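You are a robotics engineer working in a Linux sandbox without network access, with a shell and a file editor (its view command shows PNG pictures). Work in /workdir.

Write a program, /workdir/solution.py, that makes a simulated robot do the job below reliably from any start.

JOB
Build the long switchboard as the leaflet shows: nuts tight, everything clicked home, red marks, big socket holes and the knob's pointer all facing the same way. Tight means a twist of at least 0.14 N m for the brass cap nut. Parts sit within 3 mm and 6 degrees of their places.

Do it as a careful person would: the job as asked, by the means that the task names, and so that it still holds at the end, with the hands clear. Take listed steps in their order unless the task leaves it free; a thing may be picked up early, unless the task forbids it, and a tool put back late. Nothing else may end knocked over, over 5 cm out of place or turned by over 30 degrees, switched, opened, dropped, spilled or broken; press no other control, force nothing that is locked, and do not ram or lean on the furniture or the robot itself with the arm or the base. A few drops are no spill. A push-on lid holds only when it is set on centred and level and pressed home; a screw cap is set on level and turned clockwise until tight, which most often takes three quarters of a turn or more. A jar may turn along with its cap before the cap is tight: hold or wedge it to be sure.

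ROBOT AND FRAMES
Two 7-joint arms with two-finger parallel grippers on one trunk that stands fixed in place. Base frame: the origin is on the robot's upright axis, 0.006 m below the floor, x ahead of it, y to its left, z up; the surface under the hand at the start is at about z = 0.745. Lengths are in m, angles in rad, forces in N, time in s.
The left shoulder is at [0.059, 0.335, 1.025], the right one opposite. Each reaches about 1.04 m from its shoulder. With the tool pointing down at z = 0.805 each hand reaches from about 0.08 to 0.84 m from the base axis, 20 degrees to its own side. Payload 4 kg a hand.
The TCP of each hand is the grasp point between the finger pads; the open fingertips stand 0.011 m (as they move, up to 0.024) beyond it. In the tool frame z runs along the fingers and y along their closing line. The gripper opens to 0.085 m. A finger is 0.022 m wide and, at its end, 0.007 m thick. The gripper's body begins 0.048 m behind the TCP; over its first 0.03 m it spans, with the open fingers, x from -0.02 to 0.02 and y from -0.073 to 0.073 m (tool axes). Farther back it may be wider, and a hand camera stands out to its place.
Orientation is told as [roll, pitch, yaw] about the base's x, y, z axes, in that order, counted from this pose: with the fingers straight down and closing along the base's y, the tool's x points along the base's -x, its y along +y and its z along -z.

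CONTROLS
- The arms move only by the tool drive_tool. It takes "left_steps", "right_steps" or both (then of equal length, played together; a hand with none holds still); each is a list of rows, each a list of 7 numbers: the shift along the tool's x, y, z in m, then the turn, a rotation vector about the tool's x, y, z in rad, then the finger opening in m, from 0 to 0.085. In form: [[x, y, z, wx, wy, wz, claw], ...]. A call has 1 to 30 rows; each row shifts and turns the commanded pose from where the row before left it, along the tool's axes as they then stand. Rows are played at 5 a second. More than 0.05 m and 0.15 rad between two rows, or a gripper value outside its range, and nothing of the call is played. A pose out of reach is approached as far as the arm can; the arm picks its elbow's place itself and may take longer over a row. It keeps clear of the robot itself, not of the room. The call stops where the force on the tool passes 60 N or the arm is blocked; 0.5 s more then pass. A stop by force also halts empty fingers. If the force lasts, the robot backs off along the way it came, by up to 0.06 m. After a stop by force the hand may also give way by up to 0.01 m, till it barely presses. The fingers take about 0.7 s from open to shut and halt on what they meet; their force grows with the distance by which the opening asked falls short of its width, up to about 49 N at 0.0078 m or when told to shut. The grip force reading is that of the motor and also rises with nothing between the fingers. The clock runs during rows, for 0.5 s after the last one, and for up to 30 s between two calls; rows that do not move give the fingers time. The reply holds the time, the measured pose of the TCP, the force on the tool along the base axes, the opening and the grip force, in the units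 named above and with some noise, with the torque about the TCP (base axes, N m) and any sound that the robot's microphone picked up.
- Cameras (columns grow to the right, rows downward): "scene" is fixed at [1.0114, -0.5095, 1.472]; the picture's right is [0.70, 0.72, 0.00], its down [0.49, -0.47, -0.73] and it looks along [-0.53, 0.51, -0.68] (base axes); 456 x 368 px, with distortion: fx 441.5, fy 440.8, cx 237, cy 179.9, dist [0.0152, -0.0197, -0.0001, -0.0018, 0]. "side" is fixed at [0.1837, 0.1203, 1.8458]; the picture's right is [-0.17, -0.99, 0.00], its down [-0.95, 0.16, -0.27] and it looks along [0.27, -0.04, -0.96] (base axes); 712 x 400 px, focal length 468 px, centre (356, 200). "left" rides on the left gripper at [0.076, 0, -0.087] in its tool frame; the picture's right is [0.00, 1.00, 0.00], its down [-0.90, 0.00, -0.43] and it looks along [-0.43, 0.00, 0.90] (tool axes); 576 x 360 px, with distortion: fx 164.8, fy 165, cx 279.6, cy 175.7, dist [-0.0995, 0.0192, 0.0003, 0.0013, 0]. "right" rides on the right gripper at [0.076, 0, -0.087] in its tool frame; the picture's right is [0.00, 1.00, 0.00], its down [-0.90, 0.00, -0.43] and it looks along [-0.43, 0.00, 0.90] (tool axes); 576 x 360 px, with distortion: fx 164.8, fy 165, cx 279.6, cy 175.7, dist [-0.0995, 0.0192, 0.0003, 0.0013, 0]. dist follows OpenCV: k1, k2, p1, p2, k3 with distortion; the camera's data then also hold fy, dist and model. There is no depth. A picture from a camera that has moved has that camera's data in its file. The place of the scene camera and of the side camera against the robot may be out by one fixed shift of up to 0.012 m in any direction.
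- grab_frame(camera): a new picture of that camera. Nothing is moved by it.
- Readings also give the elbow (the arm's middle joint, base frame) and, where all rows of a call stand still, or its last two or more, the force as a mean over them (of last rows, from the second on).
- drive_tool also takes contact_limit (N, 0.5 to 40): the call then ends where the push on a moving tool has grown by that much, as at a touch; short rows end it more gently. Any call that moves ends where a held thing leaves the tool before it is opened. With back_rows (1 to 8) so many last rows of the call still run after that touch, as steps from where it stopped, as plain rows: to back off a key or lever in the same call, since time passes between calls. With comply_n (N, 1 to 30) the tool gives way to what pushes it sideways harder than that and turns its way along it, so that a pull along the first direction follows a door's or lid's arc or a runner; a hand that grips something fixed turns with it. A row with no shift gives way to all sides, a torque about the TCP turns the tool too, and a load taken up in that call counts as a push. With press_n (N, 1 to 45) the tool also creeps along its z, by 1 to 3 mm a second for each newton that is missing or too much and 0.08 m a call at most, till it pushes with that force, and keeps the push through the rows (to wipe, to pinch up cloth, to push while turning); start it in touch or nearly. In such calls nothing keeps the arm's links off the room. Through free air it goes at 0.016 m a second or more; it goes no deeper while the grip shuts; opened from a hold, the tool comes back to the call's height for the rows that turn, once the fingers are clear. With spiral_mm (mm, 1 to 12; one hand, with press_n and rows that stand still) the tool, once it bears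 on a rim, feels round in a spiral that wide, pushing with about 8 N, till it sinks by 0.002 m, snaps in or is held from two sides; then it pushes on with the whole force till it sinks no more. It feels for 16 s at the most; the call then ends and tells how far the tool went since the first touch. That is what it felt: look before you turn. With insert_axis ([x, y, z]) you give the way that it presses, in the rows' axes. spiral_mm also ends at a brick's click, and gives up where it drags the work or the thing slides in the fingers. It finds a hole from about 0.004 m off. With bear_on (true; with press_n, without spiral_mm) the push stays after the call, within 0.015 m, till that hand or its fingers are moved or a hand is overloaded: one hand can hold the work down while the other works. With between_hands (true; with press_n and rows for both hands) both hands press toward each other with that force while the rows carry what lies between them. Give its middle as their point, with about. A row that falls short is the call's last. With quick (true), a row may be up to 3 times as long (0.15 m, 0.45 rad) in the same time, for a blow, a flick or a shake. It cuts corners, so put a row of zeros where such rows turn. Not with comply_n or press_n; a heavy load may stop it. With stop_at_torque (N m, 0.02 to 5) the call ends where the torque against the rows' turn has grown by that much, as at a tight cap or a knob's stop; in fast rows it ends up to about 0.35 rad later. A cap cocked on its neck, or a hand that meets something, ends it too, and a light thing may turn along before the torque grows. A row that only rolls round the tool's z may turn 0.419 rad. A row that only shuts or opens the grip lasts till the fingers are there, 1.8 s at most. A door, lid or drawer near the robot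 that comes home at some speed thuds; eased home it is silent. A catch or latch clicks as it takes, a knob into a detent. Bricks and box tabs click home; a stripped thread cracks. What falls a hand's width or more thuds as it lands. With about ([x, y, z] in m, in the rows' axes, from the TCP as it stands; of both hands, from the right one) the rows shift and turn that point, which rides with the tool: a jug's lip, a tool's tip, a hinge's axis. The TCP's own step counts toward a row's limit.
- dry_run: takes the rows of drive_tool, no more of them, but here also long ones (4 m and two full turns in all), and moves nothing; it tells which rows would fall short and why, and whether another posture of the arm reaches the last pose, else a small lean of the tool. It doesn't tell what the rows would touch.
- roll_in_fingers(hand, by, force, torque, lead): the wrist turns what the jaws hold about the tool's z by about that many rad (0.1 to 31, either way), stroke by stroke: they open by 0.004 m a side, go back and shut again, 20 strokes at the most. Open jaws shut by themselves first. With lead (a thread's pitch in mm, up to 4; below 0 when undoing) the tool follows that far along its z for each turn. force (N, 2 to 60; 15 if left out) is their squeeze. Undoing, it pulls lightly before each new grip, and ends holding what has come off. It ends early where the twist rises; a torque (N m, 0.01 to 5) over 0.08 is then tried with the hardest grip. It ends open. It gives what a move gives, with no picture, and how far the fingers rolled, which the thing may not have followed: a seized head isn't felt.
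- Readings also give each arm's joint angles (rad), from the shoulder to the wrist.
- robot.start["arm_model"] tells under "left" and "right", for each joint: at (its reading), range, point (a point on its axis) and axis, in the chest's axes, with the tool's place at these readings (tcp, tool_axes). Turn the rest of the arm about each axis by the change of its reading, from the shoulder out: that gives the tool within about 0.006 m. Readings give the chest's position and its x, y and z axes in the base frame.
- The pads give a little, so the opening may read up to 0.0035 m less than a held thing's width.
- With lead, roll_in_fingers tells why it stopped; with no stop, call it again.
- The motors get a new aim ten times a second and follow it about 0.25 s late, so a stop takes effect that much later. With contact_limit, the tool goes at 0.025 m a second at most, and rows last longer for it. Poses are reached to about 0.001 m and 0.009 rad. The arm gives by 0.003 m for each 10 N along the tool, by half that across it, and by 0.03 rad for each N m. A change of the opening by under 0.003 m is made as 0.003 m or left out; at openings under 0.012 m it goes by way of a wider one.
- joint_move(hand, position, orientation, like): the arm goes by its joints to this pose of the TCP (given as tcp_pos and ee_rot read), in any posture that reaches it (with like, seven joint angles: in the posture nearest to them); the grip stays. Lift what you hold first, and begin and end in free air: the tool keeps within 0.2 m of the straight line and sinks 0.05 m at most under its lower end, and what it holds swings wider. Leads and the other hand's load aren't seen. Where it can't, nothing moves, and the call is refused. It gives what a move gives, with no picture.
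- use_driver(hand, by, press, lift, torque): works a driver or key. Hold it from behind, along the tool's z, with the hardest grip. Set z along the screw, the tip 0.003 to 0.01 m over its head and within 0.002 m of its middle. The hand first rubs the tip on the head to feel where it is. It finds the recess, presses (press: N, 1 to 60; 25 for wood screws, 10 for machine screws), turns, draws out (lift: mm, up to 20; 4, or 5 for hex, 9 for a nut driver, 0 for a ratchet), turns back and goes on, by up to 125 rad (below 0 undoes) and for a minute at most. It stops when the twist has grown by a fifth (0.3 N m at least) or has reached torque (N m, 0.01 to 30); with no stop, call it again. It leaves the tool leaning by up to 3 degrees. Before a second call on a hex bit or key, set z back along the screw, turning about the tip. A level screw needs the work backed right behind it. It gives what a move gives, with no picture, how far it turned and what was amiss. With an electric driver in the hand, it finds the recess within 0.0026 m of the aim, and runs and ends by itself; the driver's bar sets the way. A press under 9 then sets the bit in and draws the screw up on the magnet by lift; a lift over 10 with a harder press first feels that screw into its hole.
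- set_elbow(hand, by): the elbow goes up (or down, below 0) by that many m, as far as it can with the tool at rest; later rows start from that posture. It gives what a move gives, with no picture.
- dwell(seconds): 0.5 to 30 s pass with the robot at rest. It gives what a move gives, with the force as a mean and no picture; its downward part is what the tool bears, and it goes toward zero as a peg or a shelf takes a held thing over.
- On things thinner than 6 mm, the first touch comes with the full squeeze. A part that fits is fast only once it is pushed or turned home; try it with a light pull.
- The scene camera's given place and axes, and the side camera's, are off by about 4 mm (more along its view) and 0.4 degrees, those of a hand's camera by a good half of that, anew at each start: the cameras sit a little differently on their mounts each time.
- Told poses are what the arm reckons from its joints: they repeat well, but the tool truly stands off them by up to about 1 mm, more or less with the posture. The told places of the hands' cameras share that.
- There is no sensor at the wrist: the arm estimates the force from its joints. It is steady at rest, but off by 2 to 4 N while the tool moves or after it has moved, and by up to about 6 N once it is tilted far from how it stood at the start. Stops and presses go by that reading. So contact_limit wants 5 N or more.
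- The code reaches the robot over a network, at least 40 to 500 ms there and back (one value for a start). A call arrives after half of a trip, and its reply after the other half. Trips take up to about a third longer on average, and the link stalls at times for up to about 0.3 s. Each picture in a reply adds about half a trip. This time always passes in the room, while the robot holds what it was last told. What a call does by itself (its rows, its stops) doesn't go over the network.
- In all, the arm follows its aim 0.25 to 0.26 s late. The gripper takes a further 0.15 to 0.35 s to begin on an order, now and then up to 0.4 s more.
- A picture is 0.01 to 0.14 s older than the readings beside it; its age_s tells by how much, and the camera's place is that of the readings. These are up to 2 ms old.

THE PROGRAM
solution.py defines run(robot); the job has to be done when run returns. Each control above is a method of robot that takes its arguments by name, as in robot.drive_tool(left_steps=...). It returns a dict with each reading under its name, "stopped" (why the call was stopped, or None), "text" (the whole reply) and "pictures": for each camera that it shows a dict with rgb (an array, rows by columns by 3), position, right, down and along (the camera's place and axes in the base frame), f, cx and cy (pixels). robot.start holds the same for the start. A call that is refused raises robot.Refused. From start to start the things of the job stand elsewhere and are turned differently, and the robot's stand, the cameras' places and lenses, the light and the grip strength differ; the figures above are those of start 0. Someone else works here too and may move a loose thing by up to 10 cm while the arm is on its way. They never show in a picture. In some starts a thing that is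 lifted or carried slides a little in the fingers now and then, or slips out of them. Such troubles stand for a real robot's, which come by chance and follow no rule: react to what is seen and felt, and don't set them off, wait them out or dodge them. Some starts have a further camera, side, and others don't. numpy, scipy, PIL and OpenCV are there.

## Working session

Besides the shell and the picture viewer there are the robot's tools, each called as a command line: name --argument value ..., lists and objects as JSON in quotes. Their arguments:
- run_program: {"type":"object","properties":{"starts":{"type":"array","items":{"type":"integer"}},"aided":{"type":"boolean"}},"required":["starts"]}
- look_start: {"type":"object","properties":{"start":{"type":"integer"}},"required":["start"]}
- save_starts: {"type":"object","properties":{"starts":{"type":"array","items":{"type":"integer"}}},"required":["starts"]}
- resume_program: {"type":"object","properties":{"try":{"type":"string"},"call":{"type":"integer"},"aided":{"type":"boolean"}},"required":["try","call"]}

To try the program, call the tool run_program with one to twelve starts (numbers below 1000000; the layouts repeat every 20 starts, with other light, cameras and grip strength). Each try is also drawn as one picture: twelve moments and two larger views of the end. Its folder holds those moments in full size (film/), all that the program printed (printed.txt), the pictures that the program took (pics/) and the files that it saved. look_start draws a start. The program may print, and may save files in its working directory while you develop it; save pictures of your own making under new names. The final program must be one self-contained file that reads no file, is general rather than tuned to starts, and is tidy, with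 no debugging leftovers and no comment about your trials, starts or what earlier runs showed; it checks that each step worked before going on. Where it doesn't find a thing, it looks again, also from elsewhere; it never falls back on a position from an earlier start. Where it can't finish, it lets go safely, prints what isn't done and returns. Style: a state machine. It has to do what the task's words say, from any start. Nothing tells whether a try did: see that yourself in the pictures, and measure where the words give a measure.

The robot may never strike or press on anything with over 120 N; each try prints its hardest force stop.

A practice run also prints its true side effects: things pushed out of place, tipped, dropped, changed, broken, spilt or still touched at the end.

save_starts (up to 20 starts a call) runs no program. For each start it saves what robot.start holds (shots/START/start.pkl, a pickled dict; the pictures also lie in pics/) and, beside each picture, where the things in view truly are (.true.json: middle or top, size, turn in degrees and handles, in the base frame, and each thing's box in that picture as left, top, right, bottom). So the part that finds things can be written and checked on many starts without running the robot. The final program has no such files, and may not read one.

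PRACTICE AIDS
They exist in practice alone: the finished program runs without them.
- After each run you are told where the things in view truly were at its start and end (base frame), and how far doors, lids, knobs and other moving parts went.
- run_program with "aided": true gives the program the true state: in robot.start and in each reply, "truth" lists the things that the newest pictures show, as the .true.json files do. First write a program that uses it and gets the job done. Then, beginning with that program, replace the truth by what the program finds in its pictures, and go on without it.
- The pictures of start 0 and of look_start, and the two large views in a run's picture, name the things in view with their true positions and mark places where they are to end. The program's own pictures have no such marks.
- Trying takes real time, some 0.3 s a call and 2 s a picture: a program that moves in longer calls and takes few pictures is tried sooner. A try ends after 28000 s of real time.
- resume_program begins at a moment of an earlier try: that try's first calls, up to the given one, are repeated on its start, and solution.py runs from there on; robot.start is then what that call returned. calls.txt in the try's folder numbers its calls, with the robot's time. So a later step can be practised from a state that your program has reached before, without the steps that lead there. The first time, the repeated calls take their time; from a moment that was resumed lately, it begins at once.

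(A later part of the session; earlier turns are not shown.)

```bash
cd /workdir && cat src/40_bench.py src/45_recognise.py
```

```text
# ---------------------------------------------------------------------------
# The bench: maps of all that stands fast, in the frame of the box's rim and in mm before scaling
# ---------------------------------------------------------------------------

TABLE, BOARD, TIMBER, PLATE, OTHER = range(5)
TABLE_TOP, BOARD_TOP = -57.5, -45.5
PLATE_ON_BATTENS, BATTEN_X = np.array([0, -110, -28]), 118
MAP_LOW, MAP_HIGH = np.array([-660, -340]), np.array([660, 330])
FIXTURES = (
    [((-423, 423), (-188, 64), BOARD_TOP, BOARD), ((-175.5, 175.5), (-37, 37), 0, TIMBER)]
    + [((-407, -201), (y - 2.5, y + 2.5), -28, TIMBER) for y in (21.3, -21.7, -83.5, -126)]
    + [((201, 413), (y - 2.5, y + 2.5), -28, TIMBER) for y in (21.3, -21.7)]
    + [((x - 2.5, x + 2.5), (-97, -66), -30, TIMBER) for x in (217.5, 234)]
    + [((x - 5, x + 5), (-140, -80), -31, TIMBER) for x in (-BATTEN_X, BATTEN_X)]
    + [((152 * a, 186 * a), (13 * b, 47 * b), -33, TIMBER) for a in (-1, 1) for b in (-1, 1)]
    + [((x - 3, x + 3), (-3, 3), 13.5, TIMBER) for x in (-STUD_X, STUD_X)])
LEAFLET_HEIGHT, LEAFLET_SLOPE = 285, 1.8


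def map_grid(pitch, height=0.0):
    xs, ys = np.meshgrid(*(np.arange(a, b, pitch, dtype=np.float32) for a, b in zip(MAP_LOW, MAP_HIGH)))
    return np.dstack([xs, ys, np.zeros_like(xs) + height])


def cells_under(points):
    """Rows and columns of these points in a map with cells of 1 mm."""
    cells = np.clip(np.rint(points[..., :2] - MAP_LOW).astype(np.int32), 0, MAP_HIGH - MAP_LOW - 1)
    return cells[..., 1], cells[..., 0]


class Bench:
    """Where the kit is, how large it is, and how high and of what everything around it is."""

    def __init__(self, box, scale):
        self.box, self.scale = box, scale
        self.height = np.full((MAP_HIGH - MAP_LOW)[::-1], TABLE_TOP, np.float32)
        self.surface = np.full(self.height.shape, TABLE, np.uint8)
        for fixture in FIXTURES:
            self.add(*fixture)

    def world(self, points):
        return self.box(np.asarray(points) * (MM * self.scale))

    def local(self, points):
        return self.box.inverse(points) / (MM * self.scale)

    def pose(self, x, y, z):
        return Pose(self.world([x, y, z]), self.box.R)

    def add(self, xs, ys, top, surface):
        low, high = np.rint(np.sort([xs, ys]).T - MAP_LOW).astype(int)
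        area = np.s_[low[1]:high[1] + 1, low[0]:high[0] + 1]
        self.surface[area][self.height[area] < top] = surface
        self.height[area] = np.maximum(self.height[area], top)

    def mount_plate(self):
        for x, size, surface in [(x, CUTOUT_SIZE[kind], TIMBER) for kind, x in SLOTS] + [(0, PLATE_SIZE, PLATE)]:
            self.add(*(np.outer(size, [-0.5, 0.5]) + [[x], [0]]), PLATE_THICKNESS, surface)

    def balance(self, views):
        """Let each camera know how the grey kit board looks to it."""
        spots = map_grid(6, BOARD_TOP)[self.surface[::6, ::6] == BOARD]
        spots = self.world(spots[np.abs(spots[:, 0]) > 0.6 * PLATE_SIZE[0]])
        for camera in {view.camera for view in views}:
            seen = [sample(view.rgb, pixels[view.shows(pixels)][:, None])[:, 0] for view in views
                    if view.camera is camera for pixels in [view.project(spots)] if view.shows(pixels).any()]
            camera.grey = np.median(np.vstack(seen), 0).astype(np.float32)

    def warmth(self, views, grid):
        """How warm in tone the views show a grid of points, or NaN where none shows them."""
        points, total, weights = self.world(grid), 0, 0
        for view in views:
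            pixels = view.project(points)
            weight = sample(view.clear, pixels) * unit(view.eye.p - points)[..., 2] ** 4
            total = total + weight * sum(view.camera.tones(sample(view.rgb, pixels))[1:])
            weights = weights + weight
        return total / np.where(weights > 0.02, weights, np.nan)

    def chart_surroundings(self, views):
        """Add the table's front edge and the leaflet, both found where the warm tone of the wood ends."""
        grid = map_grid(4, TABLE_TOP)
        warmth = self.warmth(views, grid)
        usual = np.nanmedian(warmth[self.surface[::4, ::4] == TABLE])
        bare = np.nan_to_num(ramp(warmth / usual, 0.9, 0.3))
        self.surface[:4 * np.argmax(bare.mean(1) < 0.2)] = OTHER

        def front_edge(degrees):
            turned = grid @ spin(Z, degrees).T
            band = cv2.blur(sample(bare, (turned[..., :2] - MAP_LOW) / 4), (107, 3))
            step = ndimage.correlate1d(band, [-0.3, -0.3, 0, 0.5, 0.5], axis=0)
            step *= (np.abs(turned[..., :2] - [0, 180]) < [350, 100]).all(2)
            return step.max(), degrees, turned.reshape(-1, 3)[step.argmax()]

        _, degrees, middle = max(map(front_edge, range(-30, 31)))
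        leaflet = Pose(middle, spin(Z, degrees))
        across, behind = np.meshgrid(np.arange(-300, 300, 2), np.arange(12, 28, 3))
        paper = np.nan_to_num(ramp(self.warmth(views, leaflet(np.dstack([across, behind, behind * LEAFLET_SLOPE])))
                                   / usual, 0.9, 0.3)).mean(0)
        run = np.cumsum(paper - np.median(paper) / 2)
        left, right = across[0, [run.argmin(), run.argmax()]]
        across, behind, _ = np.moveaxis(leaflet.inverse(map_grid(1)), 2, 0)
        flare = np.clip(behind / 3, 0, 20)
        under = (across > left - flare) & (across < right + flare) & (behind > 0)
        self.height[under] = TABLE_TOP + np.minimum(3 + behind[under] * LEAFLET_SLOPE, LEAFLET_HEIGHT)
        self.surface[under] = OTHER

    def hides(self, eye, rays, point):
        """Which rays from an eye end on something that stands in front of a point."""
        eye, point, rays = self.local(eye), self.local(point), rays @ self.box.R
        hidden = np.zeros(rays.shape[:-1], bool)
        for level in np.arange(point[2] + 4, 14, 3):
            way = (level - eye[2]) / np.minimum(rays[..., 2], -0.02)
            hidden |= (self.height[cells_under(eye + rays * way[..., None])] >= level) & (way < np.linalg.norm(point - eye) - 8)
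        return hidden

    def unrest(self, points):
        """By how many mm each set of points floats above the bench or reaches into it."""
        points = self.local(points)
        heights = [self.height[cells_under(points + 2 * way)] for way in (X + Y, X - Y, Y - X, -X - Y)]
        return np.maximum((points[..., 2] - np.max(heights, 0)).min(-1), (np.min(heights, 0) - points[..., 2]).max(-1))

    def backdrop(self, view):
        """The kind of surface that each pixel would show if no loose part lay about."""
        eye, rays = self.local(view.eye.p), view.camera.ray_grid @ (self.box.R.T @ view.eye.R).T
        slope = (rays[..., :2] / np.minimum(rays[..., 2:], -0.02)).astype(np.float32)
        kinds = np.zeros(slope.shape[:2], np.uint8)
        for level in np.r_[np.arange(TABLE_TOP, 10, 4), np.arange(12, eye[2] - 10, 12)]:
            cells = slope * np.float32(level - eye[2]) + np.float32(eye[:2] - MAP_LOW)
            met = cv2.remap(self.height, cells, None, cv2.INTER_NEAREST, borderValue=TABLE_TOP) >= level
            kinds[met] = cv2.remap(self.surface, cells, None, cv2.INTER_NEAREST, borderValue=OTHER)[met]
        return cv2.resize(kinds, view.camera.shape[::-1], interpolation=cv2.INTER_NEAREST)

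    def evidence(self, view):
        """For each paint and each pixel, from 0 (surely not that paint) over 100 (no telling) to 200."""
        if view.evidence is None:
            light, yellow, red = view.camera.tones(view.rgb)
            behind = self.backdrop(view)
            board, timber, other = (cv2.dilate((behind == kind).astype(np.uint8), np.ones((7, 7))) > 0
                                    for kind in (BOARD, TIMBER, OTHER))
            grey = ramp(np.abs(yellow), 0.3, 0.16) * ramp(np.abs(red), 0.25, 0.13)
            plain = (grey * (behind == BOARD) * view.clear * ramp(np.abs(light + 0.1), 0.5, 0.35))[::4, ::4]
            level = cv2.GaussianBlur(plain * light[::4, ::4], (0, 0), 5) / (cv2.GaussianBlur(plain, (0, 0), 5) + 0.01)
            light = light - cv2.resize(level, light.shape[::-1])
            table = yellow[(behind == TABLE) & (view.clear > 0)]
            wood = np.where(timber, 0.7, np.where(behind == TABLE, np.median(table) if table.size > 500 else 0.5, 0.3))
            bright = ramp(light, 0.12, 0.35)
            white = np.where(board | other, bright, ramp(light, -0.3, 0.05)) * grey * 2 - 1
            shade = np.where(board | other, (1 + bright) / 2, 1) * ramp(light, -1.3, -0.7) * grey * 2 - 1
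            dark = ramp(light, -0.15, -0.5) * (1 + ramp(np.abs(yellow), 0.45, 0.25)) - 1
            glare = np.maximum(ramp(light, 0.5, 0.8), ramp(np.float32(view.rgb[..., 0]), 215, 240))
            brass = np.maximum(ramp(yellow - wood, 0.05, 0.25) + ramp(yellow - wood, -0.1, 0.1), glare) - 1
            paints = np.stack([white, shade, dark, brass, ramp(red - 0.4 * np.abs(yellow), 0.1, 0.3) * 2 - 1])
            paints[:, other] = np.minimum(paints[:, other], 0)
            paints[BRASS:, timber] = np.minimum(paints[BRASS:, timber], 0)
            view.evidence = (100.5 + 100 * paints).astype(np.uint8)
        return view.evidence


# ---------------------------------------------------------------------------
# Recognising the loose parts
# ---------------------------------------------------------------------------

CROP_SIZE, CROP_PITCH = 144, 0.7 * MM
EDGE_WORTH = 2.0
ANY_WAY = np.diag([MM, MM, MM, 0.06, 0.06, 0.06])
NO_TILTING = ANY_WAY[[0, 1, 2, 5]]


def axes_along(z, hint):
    x = unit(np.cross(hint, z))
    return np.column_stack([x, np.cross(z, x), z])


def attitudes(ups, step):
    """Rotations that turn each of these directions of a part upward, each with many turns about the upright."""
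    return np.array([[spin(Z, degrees) @ axes_along(up, Y).T for degrees in range(0, 360, step)] for up in ups])


ANY_ATTITUDES = attitudes(spread_directions(80), 20)
REST_ATTITUDES = {kind: attitudes([spin(Y, tilt) @ Z for tilt in (*tilts, -tilts[1])], 10) for kind, tilts in RESTS.items()}
ROUND_ATTITUDES = np.array([spin(Z, degrees) @ spin(X, tilt) for tilt, step in
                            ((0, 360), (45, 45), (90, 20), (135, 45), (180, 360)) for degrees in range(0, 360, step)])


class Crop:
    """The surroundings of a point, as one view would show them if it looked straight at that point."""

    def __init__(self, bench, view, point, others=()):
        self.eye = Pose(view.eye.p, axes_along(unit(point - view.eye.p), view.eye.R[:, 1]))
        self.focal = np.float32(np.linalg.norm(point - view.eye.p) / CROP_PITCH)
        across, down = np.meshgrid(*[np.arange(CROP_SIZE) - CROP_SIZE / 2] * 2)
        rays = unit(np.dstack([across, down, 0 * down + self.focal])) @ self.eye.R.T
        pixels = view.project(self.eye.p + rays)
        self.rgb = sample(view.rgb, pixels)
        free = np.uint8(~bench.hides(self.eye.p, rays, point))
        for other in others:
            corners = self.eye.inverse(other.corners)
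            cv2.fillConvexPoly(free, hull(corners[:, :2] * self.focal / corners[:, 2:] + CROP_SIZE / 2), 0)
        valid = free * sample(view.unmasked(3), pixels)
        light, yellow, red = view.camera.tones(self.rgb)
        window = cv2.getStructuringElement(cv2.MORPH_ELLIPSE, (21, 21))
        spot = ramp(cv2.morphologyEx(light, cv2.MORPH_BLACKHAT, window), 0.03, 0.3)
        blush = cv2.morphologyEx(cv2.GaussianBlur(red, (0, 0), 1), cv2.MORPH_TOPHAT, window)
        tint = 1.3 * blush / (cv2.dilate(blush, window) + 0.1)
        hoop = cv2.circle(np.zeros((15, 15), np.uint8), (7, 7), 7, 1)
        hole = ramp(cv2.erode(light, hoop) - cv2.erode(light, None), 0.03, 0.35)
        paints = [(sample(layer, pixels) / 100 - 1) * valid for layer in bench.evidence(view)]
        self.paints = np.vstack(paints + [(mark - 0.3) * valid for mark in (spot, tint, hole)]).astype(np.float32)
        self.blurred = cv2.GaussianBlur(self.paints, (0, 0), 3)
        slopes = [cv2.Scharr(tone, -1, 1, 0) + 1j * cv2.Scharr(tone, -1, 0, 1) for tone in (np.exp(light / 2) * 2, yellow)]
        energy = cv2.GaussianBlur(sum(np.abs(slope) ** 2 for slope in slopes), (0, 0), 2.5)
        grain = sum(slope ** 2 for slope in slopes) / (energy + 1.0) / 2 * valid
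        self.grain = np.dstack([grain.real, grain.imag]).astype(np.float32)

    def pixels(self, p, R, points):
        placed = (R.reshape(-1, 3) @ points).reshape(len(R), 3, -1) + p[..., None]
        zoom = self.focal / placed[:, 2]
        return [np.clip(placed[:, i] * zoom + CROP_SIZE / 2, 0, CROP_SIZE - 1) for i in (0, 1)]

    def score(self, samples, p, R, sharp):
        """How many square mm speak for each pose; p and R hold groups of poses that lie close together."""
        groups = p.shape[:2]
        p, R = np.float32(self.eye.inverse(p)).reshape(-1, 3), np.float32(self.eye.R.T @ R).reshape(-1, 3, 3)
        toward = -np.einsum("hij,hi->hj", R, unit(p))
        line = np.argmax(toward[::groups[1]] @ SIGHT_LINES.T, 1)
        across, down = self.pixels(p, R, samples.points)
        found = cv2.remap(self.paints if sharp else self.blurred, across, down + samples.paints * CROP_SIZE, cv2.INTER_LINEAR)
        total = (found * np.minimum(toward @ samples.normals, 1)).reshape(*groups, -1) @ samples.areas[line, :, None]
        if sharp:
            grain = cv2.remap(self.grain, *self.pixels(p, R, samples.edge_points), cv2.INTER_LINEAR)
            a, b = R[:, 0] @ samples.tangents, R[:, 1] @ samples.tangents
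            along = ((b * b - a * a) * grain[..., 0] - 2 * a * b * grain[..., 1]) / np.sqrt(a * a + b * b + 1e-3)
            total += EDGE_WORTH * along.reshape(*groups, -1) @ samples.lengths[line, :, None]
        return total[..., 0]


@dataclass(eq=False)
class Part:
    """A part as it was last seen."""
    shape: Shape
    pose: Pose
    score: float = 0.0

    @property
    def kind(self):
        return self.shape.kind

    @property
    def centre(self):
        return self.pose(self.shape.centre)

    @property
    def corners(self):
        return self.pose(self.shape.corners)


def best_views(bench, views, point, count):
    """Near views that show a point with room around it, from directions as different as may be."""
    around = point + np.vstack([ring(8) * 0.025, ring(4) * 0.008])
    worth = np.array([np.mean(view.shows(view.project(around)) & ~bench.hides(view.eye.p, unit(around - view.eye.p), point)) ** 3
                      * unit(view.eye.inverse(point))[2] / np.linalg.norm(view.eye.p - point) for view in views])
    lines = unit([view.eye.p - point for view in views])
    chosen = []
    while len(chosen) < count and worth.max() > 0.7:
        chosen.append(views[worth.argmax()])
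        worth *= ramp(np.linalg.norm(lines - lines[worth.argmax()], axis=1), 0, 0.5)
    return chosen


class Matcher:
    """Finds the pose of a shape that best explains some crops and lets it rest on the bench."""

    def __init__(self, bench, crops, shape):
        self.bench, self.crops, self.shape = bench, crops, shape

    def off_rest(self, R):
        """By how many degrees these attitudes are tilted beyond the nearest natural one."""
        beyond = np.degrees(np.arccos(np.clip(R[..., 2, 2:], -1, 1))) - RESTS[self.shape.kind]
        return np.take_along_axis(beyond, np.abs(beyond).argmin(-1)[..., None], -1)[..., 0]

    def doubt(self, p, R, sharp):
        """What speaks against poses whatever the pictures show."""
        frame = np.swapaxes(R @ self.shape.coarse.edge_points, -1, -2) + p[..., None, :]
        askew = np.minimum(np.abs(self.off_rest(R)), 10) * (4 if self.shape.kind in ROUND else 2)
        return 30 * np.clip(self.bench.unrest(frame) - 2, 0, 12) + sharp * askew

    def rate(self, p, R, sharp):
        samples = self.shape.fine if sharp else self.shape.coarse
        return np.average([crop.score(samples, p, R, sharp) for crop in self.crops], 0,
                          [crop.focal ** -1.5 for crop in self.crops])

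    def climb(self, p, R, strides, sharp, freedom=ANY_WAY):
        """Improve many poses of the shape's centre at once, in strides of so many mm; the best comes first."""
        count = len(freedom)
        probes = np.vstack([np.zeros(count), np.eye(count), -np.eye(count)])
        p, each = np.broadcast_to(p, (len(R), 3)), np.arange(len(R))
        for stride in strides:
            def trial(steps):
                steps = stride * steps @ freedom
                turns = turn(steps[..., 3:].reshape(-1, 3)).reshape(len(steps), -1, 3, 3)
                moved = p[:, None] + steps[..., :3], turns @ R[:, None]
                return *moved, self.rate(*moved, sharp) - self.doubt(*moved, sharp)

            scores = trial(probes[None])[2]
            here, ahead, behind = np.split(scores, [1, 1 + count], 1)
            leap = (ahead - behind) / np.maximum(2 * (2 * here - ahead - behind), np.abs(ahead - behind) / 1.5 + 1e-6)
            moved_p, moved_R, scores = trial(np.stack([0 * leap, leap, leap / 2, probes[scores.argmax(1)]], 1))
            best = scores.argmax(1)
            p, R, scores = moved_p[each, best], moved_R[each, best], scores[each, best]
        order = np.argsort(-scores)
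        return p[order], R[order], scores[order]

    def sweep(self, point, choices, count, freedom):
        """Climb from the best turn about the upright of each of the likeliest ways to lie."""
        R = choices.reshape(-1, 1, 3, 3)
        scores = self.rate(np.broadcast_to(point, R.shape[:3]), R, False).reshape(choices.shape[:2])
        ups = np.argsort(-scores.max(1))[:count]
        return self.climb(point, choices[ups, scores[ups].argmax(1)], (3, 3, 2), False, freedom)

    def rough(self, point):
        """The likeliest poses near a point, both askew and at rest on level ground, and the best score."""
        for _ in range(2):
            p, R, scores = self.sweep(point, ANY_ATTITUDES, 20, ANY_WAY)
            point = p[0]
        rest_p, rest_R, _ = self.sweep(point, REST_ATTITUDES[self.shape.kind], 4, NO_TILTING)
        return np.vstack([p[:10], rest_p]), np.vstack([R[:10], rest_R]), scores[0]

    def exact(self, p, R):
        """The part that fits best, starting from rough poses and trying its look-alike sides too."""
        if self.shape.kind in ROUND:
            p, R = p[0], ROUND_ATTITUDES
        else:
            p, R = np.vstack([p, p]), np.vstack([R, R @ spin(Z, 180)])
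        p, R, _ = self.climb(p, R, (1.5, 1), True, NO_TILTING)
        p, R, _ = self.climb(p[:8], R[:8], (1.5, 1), True)
        if self.shape.kind == "knob":
            sides = [spin(Y, over) @ spin(Z, degrees) for over in (0, 180) for degrees in range(0, 360, 20)]
            p, R, _ = self.climb(p[0], R[0] @ sides, (1.5, 1), True)
        p, R, scores = self.climb(p[:3], R[:3], (1, 0.7, 0.5, 0.5, 0.3), True)
        beyond = self.off_rest(R[0])
        return self.part(p[0], spin(unit(np.cross(R[0, :, 2], Z)), beyond * (abs(beyond) < 4)) @ R[0], scores[0])

    def part(self, centre, R, score):
        return Part(self.shape, Pose(centre - R @ self.shape.centre, R), float(score))
```

```bash
cd /workdir && cat src/50_stock.py src/55_grasps.py
```

```text
# ---------------------------------------------------------------------------
# Keeping stock of the parts
# ---------------------------------------------------------------------------

LEAST_SCORE = dict(switch=350, lamp=350, holder=350, socket=600, fan=600, knob=220, nut=130, carrier=250)
CABLE_THICKNESS = 14
KIT_REACH = 480


def round_window(size):
    return cv2.getStructuringElement(cv2.MORPH_ELLIPSE, (size, size))


class Stock:
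    """What is known of the parts: a find is a patch on the bench, with its best reading as each kind."""

    def __init__(self, bench, wanted):
        self.bench, self.wanted = bench, wanted
        self.shapes = {kind: Shape(kind, bench.scale) for kind in SOLIDS}
        self.finds, self.fitted = [], []
        self.cables = np.zeros(bench.height[::2, ::2].shape, np.uint8)

    @property
    def loose(self):
        """The readings of the finds that agree best with what the kit still holds."""
        wanted = list(self.wanted)
        for part in self.fitted:
            wanted.remove(part.kind)
        merit = np.array([[max(find[kind].score - LEAST_SCORE[kind], 0) if kind in find else 0 for kind in wanted]
                          for find in self.finds]).reshape(len(self.finds), len(wanted))
        return [self.finds[i][wanted[j]] for i, j in zip(*linear_sum_assignment(merit, True)) if merit[i, j] > 0]

    @property
    def missing(self):
        return len(self.wanted) - len(self.fitted) - len(self.loose)

    def expect(self, part):
        self.finds.append({part.kind: part})

    def forget(self, part):
        self.finds = [find for find in self.finds if part not in find.values()]

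    def footprint(self, part, cell):
        return hull((self.bench.local(part.corners)[:, :2] - MAP_LOW) / cell)

    def patches(self, views):
        """Maps in cells of 2 mm: where the views agree on something pale, on something brassy, and what they cover."""
        ground = ndimage.grey_opening(self.bench.height[::2, ::2], 9)
        looks = [np.dstack([paints[[SHADE, RED]].max(0), paints[BRASS]]) for paints in map(self.bench.evidence, views)]
        agreed = False
        for height in (9, 20):
            grid = self.bench.world(map_grid(2, ground + height)).astype(np.float32)
            total, weights = 0, 2.0
            for view, look in zip(views, looks):
                pixels, way = view.project(grid), np.float32(view.eye.p) - grid
                weight = way[..., 2] ** 2 / np.sum(way ** 2, -1) ** 2 * sample(view.clear, pixels)
                total, weights = total + weight[..., None] * sample(look, pixels), weights + weight
            agreed |= cv2.GaussianBlur(total / weights[..., None], (0, 0), 1) > 130
        return agreed[..., 0], agreed[..., 1], weights > 12, self.bench.world(map_grid(2, ground + 12))

    def update(self, views, near=None, radius=0.14):
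        """Read every patch that no known part explains, and forget the parts that are not where they were."""
        pale, brassy, covered, points = self.patches(views)
        labels, _ = ndimage.label(cv2.dilate(np.uint8(brassy), round_window(3)))
        for label, box in enumerate(ndimage.find_objects(labels), 1):
            if near is None and max(labels[box].shape) > 35:
                self.cables[labels == label] = 1
        covered &= (self.bench.surface[::2, ::2] != OTHER) & (np.abs(map_grid(2)[..., :2] - [0, -50]) < [580, 270]).all(2)
        if near is not None:
            covered &= np.linalg.norm((points - near)[..., :2], axis=-1) < radius
        patches = cv2.morphologyEx(np.uint8(pale | brassy & (self.cables == 0)), cv2.MORPH_OPEN, round_window(5))
        for part in self.loose:
            under = cv2.fillConvexPoly(0 * patches, self.footprint(part, 2), 1) > 0
            if covered[under].all() and patches[under].mean() < 0.25:
                self.forget(part)
        known = self.loose
        self.finds = [find for find in self.finds if any(part in known for part in find.values())]
        known += self.fitted
        if near is not None:
            known += self.read(views, near, known)
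        patches *= covered
        for _ in range(30):
            for part in known:
                patches &= 1 - cv2.dilate(cv2.fillConvexPoly(0 * patches, self.footprint(part, 2), 1), round_window(9))
            density = cv2.GaussianBlur(np.float32(patches), (0, 0), 5) * patches
            if density.max() < 0.17:
                break
            peak = np.unravel_index(density.argmax(), density.shape)
            labels, point = ndimage.label(patches)[0], points[peak]
            for _ in range(3):
                patch = (labels == labels[peak]) & (np.linalg.norm((points - point)[..., :2], axis=-1) < 0.032)
                point = points[patch].mean(0)
            patches[patch & (np.linalg.norm(points - points[peak], axis=-1) < 0.02)] = 0
            known += self.read(views, point, known)

    def read(self, views, point, known):
        """Note the credible readings of what lies at a point; gives a list with the best one, if any."""
        others = [part for part in known if np.linalg.norm(part.centre - point) < 0.09]
        crops = [Crop(self.bench, view, point, others) for view in best_views(self.bench, views, point, 4)]
        if len(crops) < 2:
            return []
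        matchers = [Matcher(self.bench, crops, shape) for kind, shape in self.shapes.items() if kind in RESTS]
        rough = [matcher.rough(point) for matcher in matchers]
        parts = [matcher.exact(p, R) for matcher, (p, R, score) in zip(matchers, rough)
                 if score > 0.35 * max(own[2] for own in rough)]
        for part in parts:
            part.score -= 2 * max(abs(self.bench.local(point)[0]) - KIT_REACH, 0)
        find = {part.kind: part for part in parts if part.score > LEAST_SCORE[part.kind]}
        self.finds.append(find)
        return sorted(find.values(), key=lambda part: part.score)[-1:]

    def obstacles(self, without=None):
        """The bench's height map with the cables and the parts on it."""
        height = self.bench.height + CABLE_THICKNESS * np.kron(self.cables, np.ones((2, 2), np.uint8))
        for part in self.loose + self.fitted:
            if part is not without:
                points = self.bench.local(part.pose(part.shape.cloud))
                np.maximum.at(height, cells_under(points), points[:, 2])
        return height


# ---------------------------------------------------------------------------
# Choosing grasps and ways
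# ---------------------------------------------------------------------------

MOST_LEAN, PITCH_STEP = 56, 7.5
SKEWS = (0, -12, 12, -24, 24)
HOVER = 0.025
PAD_SPOTS = np.array(list(product((0, -6, 6), (-3, 0, 2, 3.7, 6, 8.5))))
FINGER_GAPS = ((5 * MM, 0.0), (2.5 * MM, 3.0))

# How near the hand may come to things: (pads or rest of the hand, mm beside, mm above, cost of coming nearer)
MARGINS = [(0, 0, 0.5, np.inf), (1, 3, 1, np.inf), (0, 1, 1.5, 4), (0, 2, 2.2, 2), (0, 4, 2.8, 1), (1, 10, 7, 3)]

# For fitting a part: how far the tool may be pitched against it, and from how high (mm) it may slide into its seat
FITTING = dict(plate=(31, 0), nut=(0, 0), knob=(23, 1), carrier=(23, 2), **dict.fromkeys(CUTOUT_SIZE, (23, 6.5)))

# How many degrees short of standing upright, and of lying on its side, a part may be let go and still settle there
SETTLING = dict(switch=(6, 30), lamp=(8, 32), holder=(10, 30), socket=(22, 32), fan=(25, 25), knob=(30, 15),
                nut=(22, 15), carrier=(3, 15))


def backed_off(tool, by=HOVER):
    return tool.shifted(-by * tool.R[:, 2])


def equivalent_seats(seat, kind):
    return [seat @ Pose(R=spin(Z, degrees)) for degrees in range(0, 360, SYMMETRY.get(kind, 360))]


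@dataclass
class Grasp:
    """The tool's pose in a part's frame, the width held, and the opening before and after."""
    tool: Pose
    width: float
    opening: float
    cost: float


class Handle:
    """Two opposite faces of a part."""

    def __init__(self, shape, solids, axis, for_fitting):
        skin = np.vstack([solid.skin(1.0) for solid in solids])
        faces = [skin[(skin[:, 3:6] @ way > 0.999) & (skin[:, :3] @ way > np.max(skin[:, :3] @ way) - 0.5)]
                 for way in (axis, -axis)]
        first, second = (face[:, :3].mean(0) * shape.size for face in faces)
        self.axis, self.for_fitting = axis, for_fitting
        self.centre, self.width = (first + second) / 2, float((first - second) @ axis)
        self.faces = [((face[:, :3] * shape.size - self.centre) / MM, face[:, 7]) for face in faces]
        around = shape.cloud - self.centre
        self.in_the_way = around[np.abs(around @ axis) > self.width / 2 + 0.4 * MM][::3] / MM

    @lru_cache(None)
    def approaches(self, skew):
        """The tool's axes for every way to close on these faces, each with its holding costs."""
        ahead = X if self.axis[2] else -Z
        axes = [spin(self.axis, degrees) @ axes_along(ahead, side * self.axis) @ spin(X, skew)
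                for degrees in np.arange(0, 360, PITCH_STEP) for side in (1, -1)]
        return [(R, costs) for R in axes for costs in [self.holding_costs(R)] if costs.min() < np.inf]

    def holding_costs(self, R):
        """How poor the hold is with the fingertips at each of PAD_SPOTS."""
        offset, depth = PAD_SPOTS.T[..., None]
        hold = 1
        for points, areas in self.faces:
            x, _, z = (points @ R).T
            inside_pad = 5 - np.hypot(np.maximum(np.abs(x - offset) - 6, 0), np.maximum(z - depth + 5, 0))
            hold = np.minimum(hold, ramp(inside_pad, 0, 4) @ areas / min(0.6 * areas.sum(), 60))
        x, _, z = (self.in_the_way @ R).T
        possible = (hold > 0.15) & ~np.any((np.abs(x - offset) < 12.5) & (z < depth + 1), 1)
        costs = -7 * np.log(np.maximum(hold, 0.1)) + np.abs(PAD_SPOTS - [0, 3.7]) @ [0.12, 0.1]
        return np.where(possible, costs, np.inf)

    def grazing_costs(self, R, ups, floors):
        """How near the hand comes to level ground, for each of PAD_SPOTS and each way up of the part."""
        up = ups @ R
        tools = (ups @ self.centre - floors - up[:, 2] * fingertip(self.width)) / MM + PAD_SPOTS @ up[:, ::2].T
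        lows = [tools + np.min(cloud @ up.T, 0) / MM for cloud in hand_clouds(self.width, self.width)]
        return sum(np.where(lows[piece] < above, penalty, 0) for piece, _, above, penalty in MARGINS)

    def grasps(self, R):
        """The grasps with these tool axes; where they meet the faces askew, the fingers open wider."""
        skew = abs(R[:, 2] @ self.axis)
        return [Grasp(Pose(self.centre + R @ [offset, 0, depth] * MM - R[:, 2] * fingertip(self.width), R),
                      self.width, min(self.width + 2 * gap + 0.04 * round(skew, 2), WIDE_OPEN), cost + extra + 30 * skew)
                for (offset, depth), cost in zip(PAD_SPOTS, self.holding_costs(R)) if cost < np.inf
                for gap, extra in FINGER_GAPS]


class Terrain:
    """The heights of everything that a hand must keep clear of."""

    def __init__(self, bench, height):
        self.bench = bench
        self.widened = {beside: cv2.dilate(height, round_window(2 * beside + 1)) for _, beside, _, _ in MARGINS}

    def headroom(self, points, beside):
        """By how many mm all these points lie above whatever is within so many mm beside them."""
        points = self.bench.local(points)
        return float(np.min(points[..., 2] - self.widened[beside][cells_under(points)]))

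    def crowding(self, tool, grasp, margins=MARGINS):
        """The cost of the hand's nearness to things in a grasp and on its way in."""
        clouds, cost = [tool(cloud) for cloud in hand_clouds(grasp.width, grasp.opening)], 0
        for back, (piece, beside, above, penalty) in product((0, HOVER / 2), margins):
            if self.headroom(clouds[piece] - back * tool.R[:, 2], beside) < above:
                cost += penalty / (2 if back else 1)
                if cost == np.inf:
                    break
        return cost

    def lift_needed(self, tool, cloud):
        """How far a pose must be raised for these points of the hand and its load to travel safely."""
        return max(0.0, (16 - self.headroom(tool(cloud), 10)) * MM)

    def route(self, arm, goal, cloud):
        """Stops that lead up, across at the lowest safe height, and down to a goal."""
        level = [Pose([*pose.p[:2], max(arm.aim.p[2], goal.p[2])], pose.R) for pose in (arm.aim, goal)]
        lift = max(self.lift_needed(pose, cloud) for pose in arm.path(level[0], level, 0.015, 0.15))
        return [arm.within_reach(pose.shifted(Z * lift)) for pose in level] + [goal]

    def free_spots(self):
        """Places on the bare board with room to set a part down, each with a cost for its tightness."""
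        room = cv2.distanceTransform(np.uint8(self.widened[0] == BOARD_TOP), cv2.DIST_L2, 5)
        spots = np.array([(x, y, BOARD_TOP) for x in range(-360, 361, 60) for y in (-155, -125, -95)])
        return [(self.bench.world(spot), 3 * ramp(free, 60, 30)) for spot, free in zip(spots, room[cells_under(spots)]) if free > 30]


@dataclass
class Plan:
    """One pick and place: straight into the part's seat, or to a spot where it can be taken better."""
    arm: Arm
    part: Part
    grasp: Grasp
    goal: Pose
    fits: bool
    cost: float

    @property
    def pick(self):
        return self.part.pose @ self.grasp.tool

    @property
    def place(self):
        return self.goal @ self.grasp.tool


class Planner:
    """Finds the cheapest next move of a part toward its seat; fee is the cost of setting it down on the way."""

    def __init__(self, arms, terrain, part, seat, fee):
        self.arms, self.terrain, self.part, self.fee = arms, terrain, part, fee
        self.seats = equivalent_seats(seat, part.kind)
        self.most_pitch, self.slide = FITTING[part.kind]

    def best(self):
        plan = self.search(self.sketches([], [0]), None)
        if self.part.kind in RESTS and (plan is None or plan.cost > self.fee):
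            spots = self.terrain.free_spots()
            plan = self.search(self.sketches(spots, [0]), plan) or self.search(self.sketches(spots, SKEWS), None)
        return plan

    def fitting_cost(self, handle, R):
        pitch = degrees_between(R[:, 2], -Z)
        square = handle.for_fitting and abs(R[:, 2] @ handle.axis) < 0.01
        return (pitch / 12) ** 2 if square and pitch < self.most_pitch + 0.1 else np.inf

    def releases(self):
        """Attitudes to let go in: upright, nearly so, on its side, nearly so, and as it lies now."""
        shape, up = self.part.shape, self.part.pose.R[2]
        hinges = [handle.axis for handle in shape.handles if handle.for_fitting] if shape.kind in ROUND else [Y]
        hinge = min(hinges, key=lambda axis: abs(up @ axis))
        hinge = hinge if np.cross(up, Z) @ hinge > 0 else -hinge
        lying, (to_stand, to_lie) = RESTS[shape.kind][1], SETTLING[shape.kind]
        tilts = [0, to_stand] * int(up[2] < 0.85) + [lying, lying + to_lie] * int(up[2] < -0.2)
        as_it_lies = self.terrain.bench.box.R.T @ self.part.pose.R if tilts else np.eye(3)
        return np.array([spin(hinge, tilt) for tilt in tilts] + [as_it_lies])

    def stopovers(self, releases, spots):
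        shape = self.part.shape
        for release, degrees, (spot, _) in product(releases, range(0, 360, 30), spots):
            R = self.terrain.bench.box.R @ spin(Z, degrees) @ release
            yield Pose(spot - R @ shape.centre * [1, 1, 0] - Z * np.min(shape.corners @ R[2]), R)

    def sketches(self, spots, skews):
        """Ways to hold the part and places to take it, with a rough cost of all the moves that it then needs."""
        releases = self.releases() if spots else np.zeros((0, 3, 3))
        goals = self.seats + list(self.stopovers(releases, spots))
        poses, ups = stacked([self.part.pose] + goals), releases[:, 2]
        floors, holds, tables = np.min(self.part.shape.corners @ ups.T, 0), [], []
        for handle, skew in product(self.part.shape.handles, skews):
            for R, holding in handle.approaches(skew):
                fitting = self.fitting_cost(handle, R)
                if spots or fitting < np.inf:
                    tools = poses @ Pose(handle.centre - R[:, 2] * 0.017, R)
                    leaning = np.where(-tools.R[:, 2, 2] < np.cos(np.radians(MOST_LEAN)), np.inf, 0)
                    grazing = handle.grazing_costs(R, ups, floors)
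                    holds += [(arm, handle, R) for arm in self.arms]
                    tables += [(np.float32(arm.strain(tools) + leaning), [fitting], holding, grazing) for arm in self.arms]
        strains, fitting, holding, grazing = map(np.array, zip(*tables))
        picking, seating, passing = np.split(strains, [1, 1 + len(self.seats)], 1)
        seating += fitting
        if spots:
            passing += self.outlook(passing.reshape(len(holds), len(ups), -1, len(spots)), seating.min(1),
                                    holding, grazing, [tightness for _, tightness in spots]).ravel()
        costs = picking + np.hstack([seating + (0 if self.part.pose.tilt < 35 else np.inf), passing])
        return sorted([(costs[row, column], *holds[row], goals[column], column < len(self.seats))
                       for row in np.flatnonzero(costs.min(1) < np.inf) for column in np.argsort(costs[row])[:40].tolist()],
                      key=lambda sketch: sketch[0])

    def outlook(self, strains, seating, holding, grazing, tightness):
        """The cost of stopping over in each attitude, turn and spot, with the up to three moves that follow."""
        nearly = np.arange(grazing.shape[2]) % 2
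        carrying = holding + seating[:, None]
        for _ in range(3):
            onward = np.min(strains + np.min(grazing + carrying[..., None], 1)[..., None, None], 0)
            costs = onward[np.arange(len(nearly)) - nearly] + 2 * nearly[:, None, None] + tightness + self.fee
            placing = np.min(strains + costs, (2, 3))
            carrying = np.minimum(carrying, holding + np.min(grazing + placing[:, None], 2))
        return costs

    def search(self, sketches, best):
        """The cheapest plan once the hold and the room for the hand are counted in."""
        bound, known = best.cost if best else np.inf, {}
        for rough_cost, arm, handle, R, goal, fits in sketches:
            if rough_cost >= bound:
                break
            key = (handle, R.tobytes())
            if key not in known:
                known[key] = [(grasp.cost + self.terrain.crowding(self.part.pose @ grasp.tool, grasp), grasp)
                              for grasp in handle.grasps(R) if rough_cost + grasp.cost < bound]
            for cost, grasp in known[key]:
                if rough_cost + cost < bound:
                    place = (goal @ grasp.tool).shifted(Z * self.slide * MM * fits)
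                    cost += rough_cost + self.terrain.crowding(place, grasp, MARGINS[:2] if fits else MARGINS)
                    if cost < bound:
                        best, bound = Plan(arm, self.part, grasp, goal, fits, cost), cost - 0.3
        return best
```

```bash
cd /workdir && cat src/60_skills.py
```

```text
# ---------------------------------------------------------------------------
# What one arm can do
# ---------------------------------------------------------------------------

TABLE_HEIGHT = 0.745
SHUT, ON_FLANGE_ENDS, BESIDE_CUTOUTS, BESIDE_FLANGES = 0.0, 0.036, 0.05, 0.061
SURELY_ENTERED, NOT_ENTERED = 4.5 * MM, 7.7 * MM
NUT_TORQUE, NUT_PITCH = 0.28, 0.8

# Where a part lies in the tool frame in the three pictures that fix its pose
PART_IN_VIEWS = np.array([[0.1, 0.09, 0.055], [0.1, -0.09, 0.055], [-0.015, 0, 0.055]])


def parking_pose(arm):
    return Pose([0.4, 0.52 * arm.side, TABLE_HEIGHT + 0.22], pointing_down(180))


def camera_over(arm, frame, point, heading, roll=0):
    """The reachable tool pose that brings the camera nearest to a point of the plate's or the box's frame."""
    R = frame.R @ pointing_down(heading + 90) @ spin(X, roll)
    return arm.within_reach(Pose(frame(point) - R @ CAMERA_ON_TOOL, R))


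def viewpoints(arm, terrain, point, heading):
    """Poses near a heading from which the arm sees a point from three sides; they lean outward where it is far."""
    hinge, cloud = unit(np.cross(point - arm.shoulder, Z)), np.vstack(hand_clouds(WIDE_OPEN, WIDE_OPEN))
    choices = []
    for turned, lean in product(range(-90, 91, 30), (0, 10, 20, 30)):
        R = spin(hinge, lean) @ pointing_down(heading + turned)
        ideal = [Pose(point - R @ offset, R) for offset in PART_IN_VIEWS]
        tools = [arm.within_reach(tool.shifted(Z * terrain.lift_needed(tool, cloud))) for tool in ideal]
        astray = sum(tool.gap(other)[0] for tool, other in zip(tools, ideal))
        wound = max(abs(arm.winding(tool.p, R)[1]) for tool in tools)
        choices.append((astray / 0.015 + abs(turned) / 30 + lean / 8 + 30 * ramp(wound, 2, 3), tools))
    return min(choices, key=lambda choice: choice[0])[1]


def fingertips_on(point, R, opening):
    """The pose with these axes in which the lowest part of the fingertips is around a point."""
    pads = hand_clouds(opening, opening)[0] @ R.T
    lowest = pads[pads[:, 2] < pads[:, 2].min() + 0.5 * MM].mean(0)
    return Pose(point - lowest + R[:, 1] * (lowest @ R[:, 1]), R)


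def touching_axes(arm, spot):
    """The easiest tool axes for touching a spot of the plate with the fingers spread across it."""
    pitches = np.arange(-30, 31, 5)
    axes = np.array([spot.R @ pointing_down(heading, pitch) for heading in (0, 180) for pitch in pitches])
    costs = arm.strain(Pose(spot.p - 0.02 * axes[..., 2], axes)) + np.abs(np.tile(pitches, 2)) / 3
    return axes[np.argmin(costs - axes[..., 0] @ arm.aim.R[:, 0])]


def centring_axes(arm, spot):
    """Tool axes for pressing on something round without spinning it.

    The tips bear with their corners, and the two corners lie along the arm's outward thrust.
    """
    axes = np.array([pointing_down(heading, pitch) for heading in range(0, 360, 10) for pitch in (-25, -12, 12, 25)])
    outward = unit((spot.p - arm.shoulder) * [1, 1, 0])
    return axes[np.argmin(arm.strain(Pose(spot.p - 0.02 * axes[..., 2], axes)) + 8 * np.abs(axes[..., 0] @ outward))]


def touch(arm, spot, opening, axes=touching_axes, above=0.014, below=0.004):
    """Feel down with the fingertips; tells how far above the spot they meet something."""
    level = fingertips_on(spot.p, axes(arm, spot), opening)
    arm.grip(opening)
    arm.go(level.shifted(Z * above))
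    if not arm.feel(level.shifted(-Z * (below + 6 * GIVE_PER_NEWTON))):
        raise Setback("the fingertips met nothing")
    return arm.pose.p[2] - level.p[2]


def rise(arm, by=0.015):
    arm.go(arm.aim.shifted(Z * by))


def height_over_seat(arm, seat, plate, opening):
    """How far a part stands above its seat, felt against the plate beside it."""
    part = touch(arm, seat, opening)
    rise(arm)
    beside = touch(arm, seat.shifted(-Z * plate.inverse(seat.p)[2]), BESIDE_FLANGES)
    rise(arm, 0.045)
    return part - beside


def take(arm, plan):
    """Close on the part from the hovering pose and ease it off its bed; gives its pose in the tool frame."""
    grasp = plan.grasp
    swing = fingertip(grasp.width) - fingertip(grasp.opening)
    deepest = backed_off(plan.pick, -swing - 1.5 * MM)
    arm.feel(deepest)
    short = max((deepest.p - arm.pose.p) @ deepest.R[:, 2], 0)
    trouble = short > 5.5 * MM and "the fingers met something on their way in"
    if not trouble:
        arm.go(backed_off(deepest, short + swing + 0.3 * MM), exact=False)
        arm.grip(SHUT)
        if abs(arm.width - grasp.width) > 3 * MM + max(grasp.opening - grasp.width - 10 * MM, 0):
            trouble = f"the fingers closed to {arm.width / MM:.0f} mm instead of {grasp.width / MM:.0f} mm"
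        elif arm.feel(arm.aim.shifted(Z * 0.015), 5 * MM, 10.0):
            trouble = "the part did not come free"
    if trouble:
        arm.grip(grasp.opening)
        arm.shunned.append(plan.pick)
        raise Setback(trouble)
    return grasp.tool.inverse.shifted(Z * (short - MM))


def let_go(arm, opening):
    arm.grip(opening)
    arm.go(backed_off(arm.aim))


def put_down(arm, tool, opening):
    """Lower the held part from just above a pose until it bears, and let go."""
    arm.feel(tool.shifted(-Z * 2 * MM))
    let_go(arm, opening)


def slide_in(arm, tool):
    """Lower the held part into its seat, feeling round for the way in where it lands on the rim."""
    arm.feel(tool.shifted(Z * MM))
    for width, height in ((3, SURELY_ENTERED), (4, NOT_ENTERED), (6, NOT_ENTERED)):
        if arm.pose.p[2] - tool.p[2] > height:
            arm.press(9, spiral_mm=width)
            arm.ease(9)
    if arm.pose.p[2] - tool.p[2] > NOT_ENTERED:
        raise Setback("it did not enter its seat")


def click_home(arm, seat, plate, opening, axes):
    """Press a part that sits loosely in its seat with the fingertips until it clicks."""
    if not -2.5 * MM < touch(arm, seat, opening, axes) < NOT_ENTERED:
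        raise Setback("it is not in its seat")
    for force in (25, 35, 45):
        clicked = "snap" in str(arm.press(force).get("heard"))
        if clicked:
            break
    arm.ease(force)
    rise(arm)
    if not clicked and height_over_seat(arm, seat, plate, opening) > 0.7 * MM:
        raise Setback("it did not click home")


def screw_tight(arm, seat, plate, width):
    """Roll a nut that sits on its stud down until it is tight."""
    if not -2 * MM < touch(arm, seat, SHUT) < NOT_ENTERED:
        raise Setback("it is not on its stud")
    rise(arm, 0.005)
    for _ in range(6):
        arm.grip(width + 0.012)
        upright = pointing_down(np.degrees(heading_of(arm.pose.R)))
        arm.go(fingertips_on(seat.p - Z * 7.5 * MM, upright, width))
        reply = arm.rig.call("roll_in_fingers", hand=arm.name, by=20.0, force=15.0, torque=NUT_TORQUE, lead=NUT_PITCH)
        arm.aim, arm.opening = arm.pose, arm.width
        if "shut on nothing" in str(reply["stopped"]):
            raise Setback("it fell off its stud")
        if "rose to the torque" in str(reply["stopped"]):
            break
    else:
        raise Setback("it did not get tight")
    arm.grip(width + 0.012)
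    rise(arm, 0.025)
    if height_over_seat(arm, seat, plate, SHUT) > 1.5 * MM:
        raise Setback("it jammed before it was down")
```

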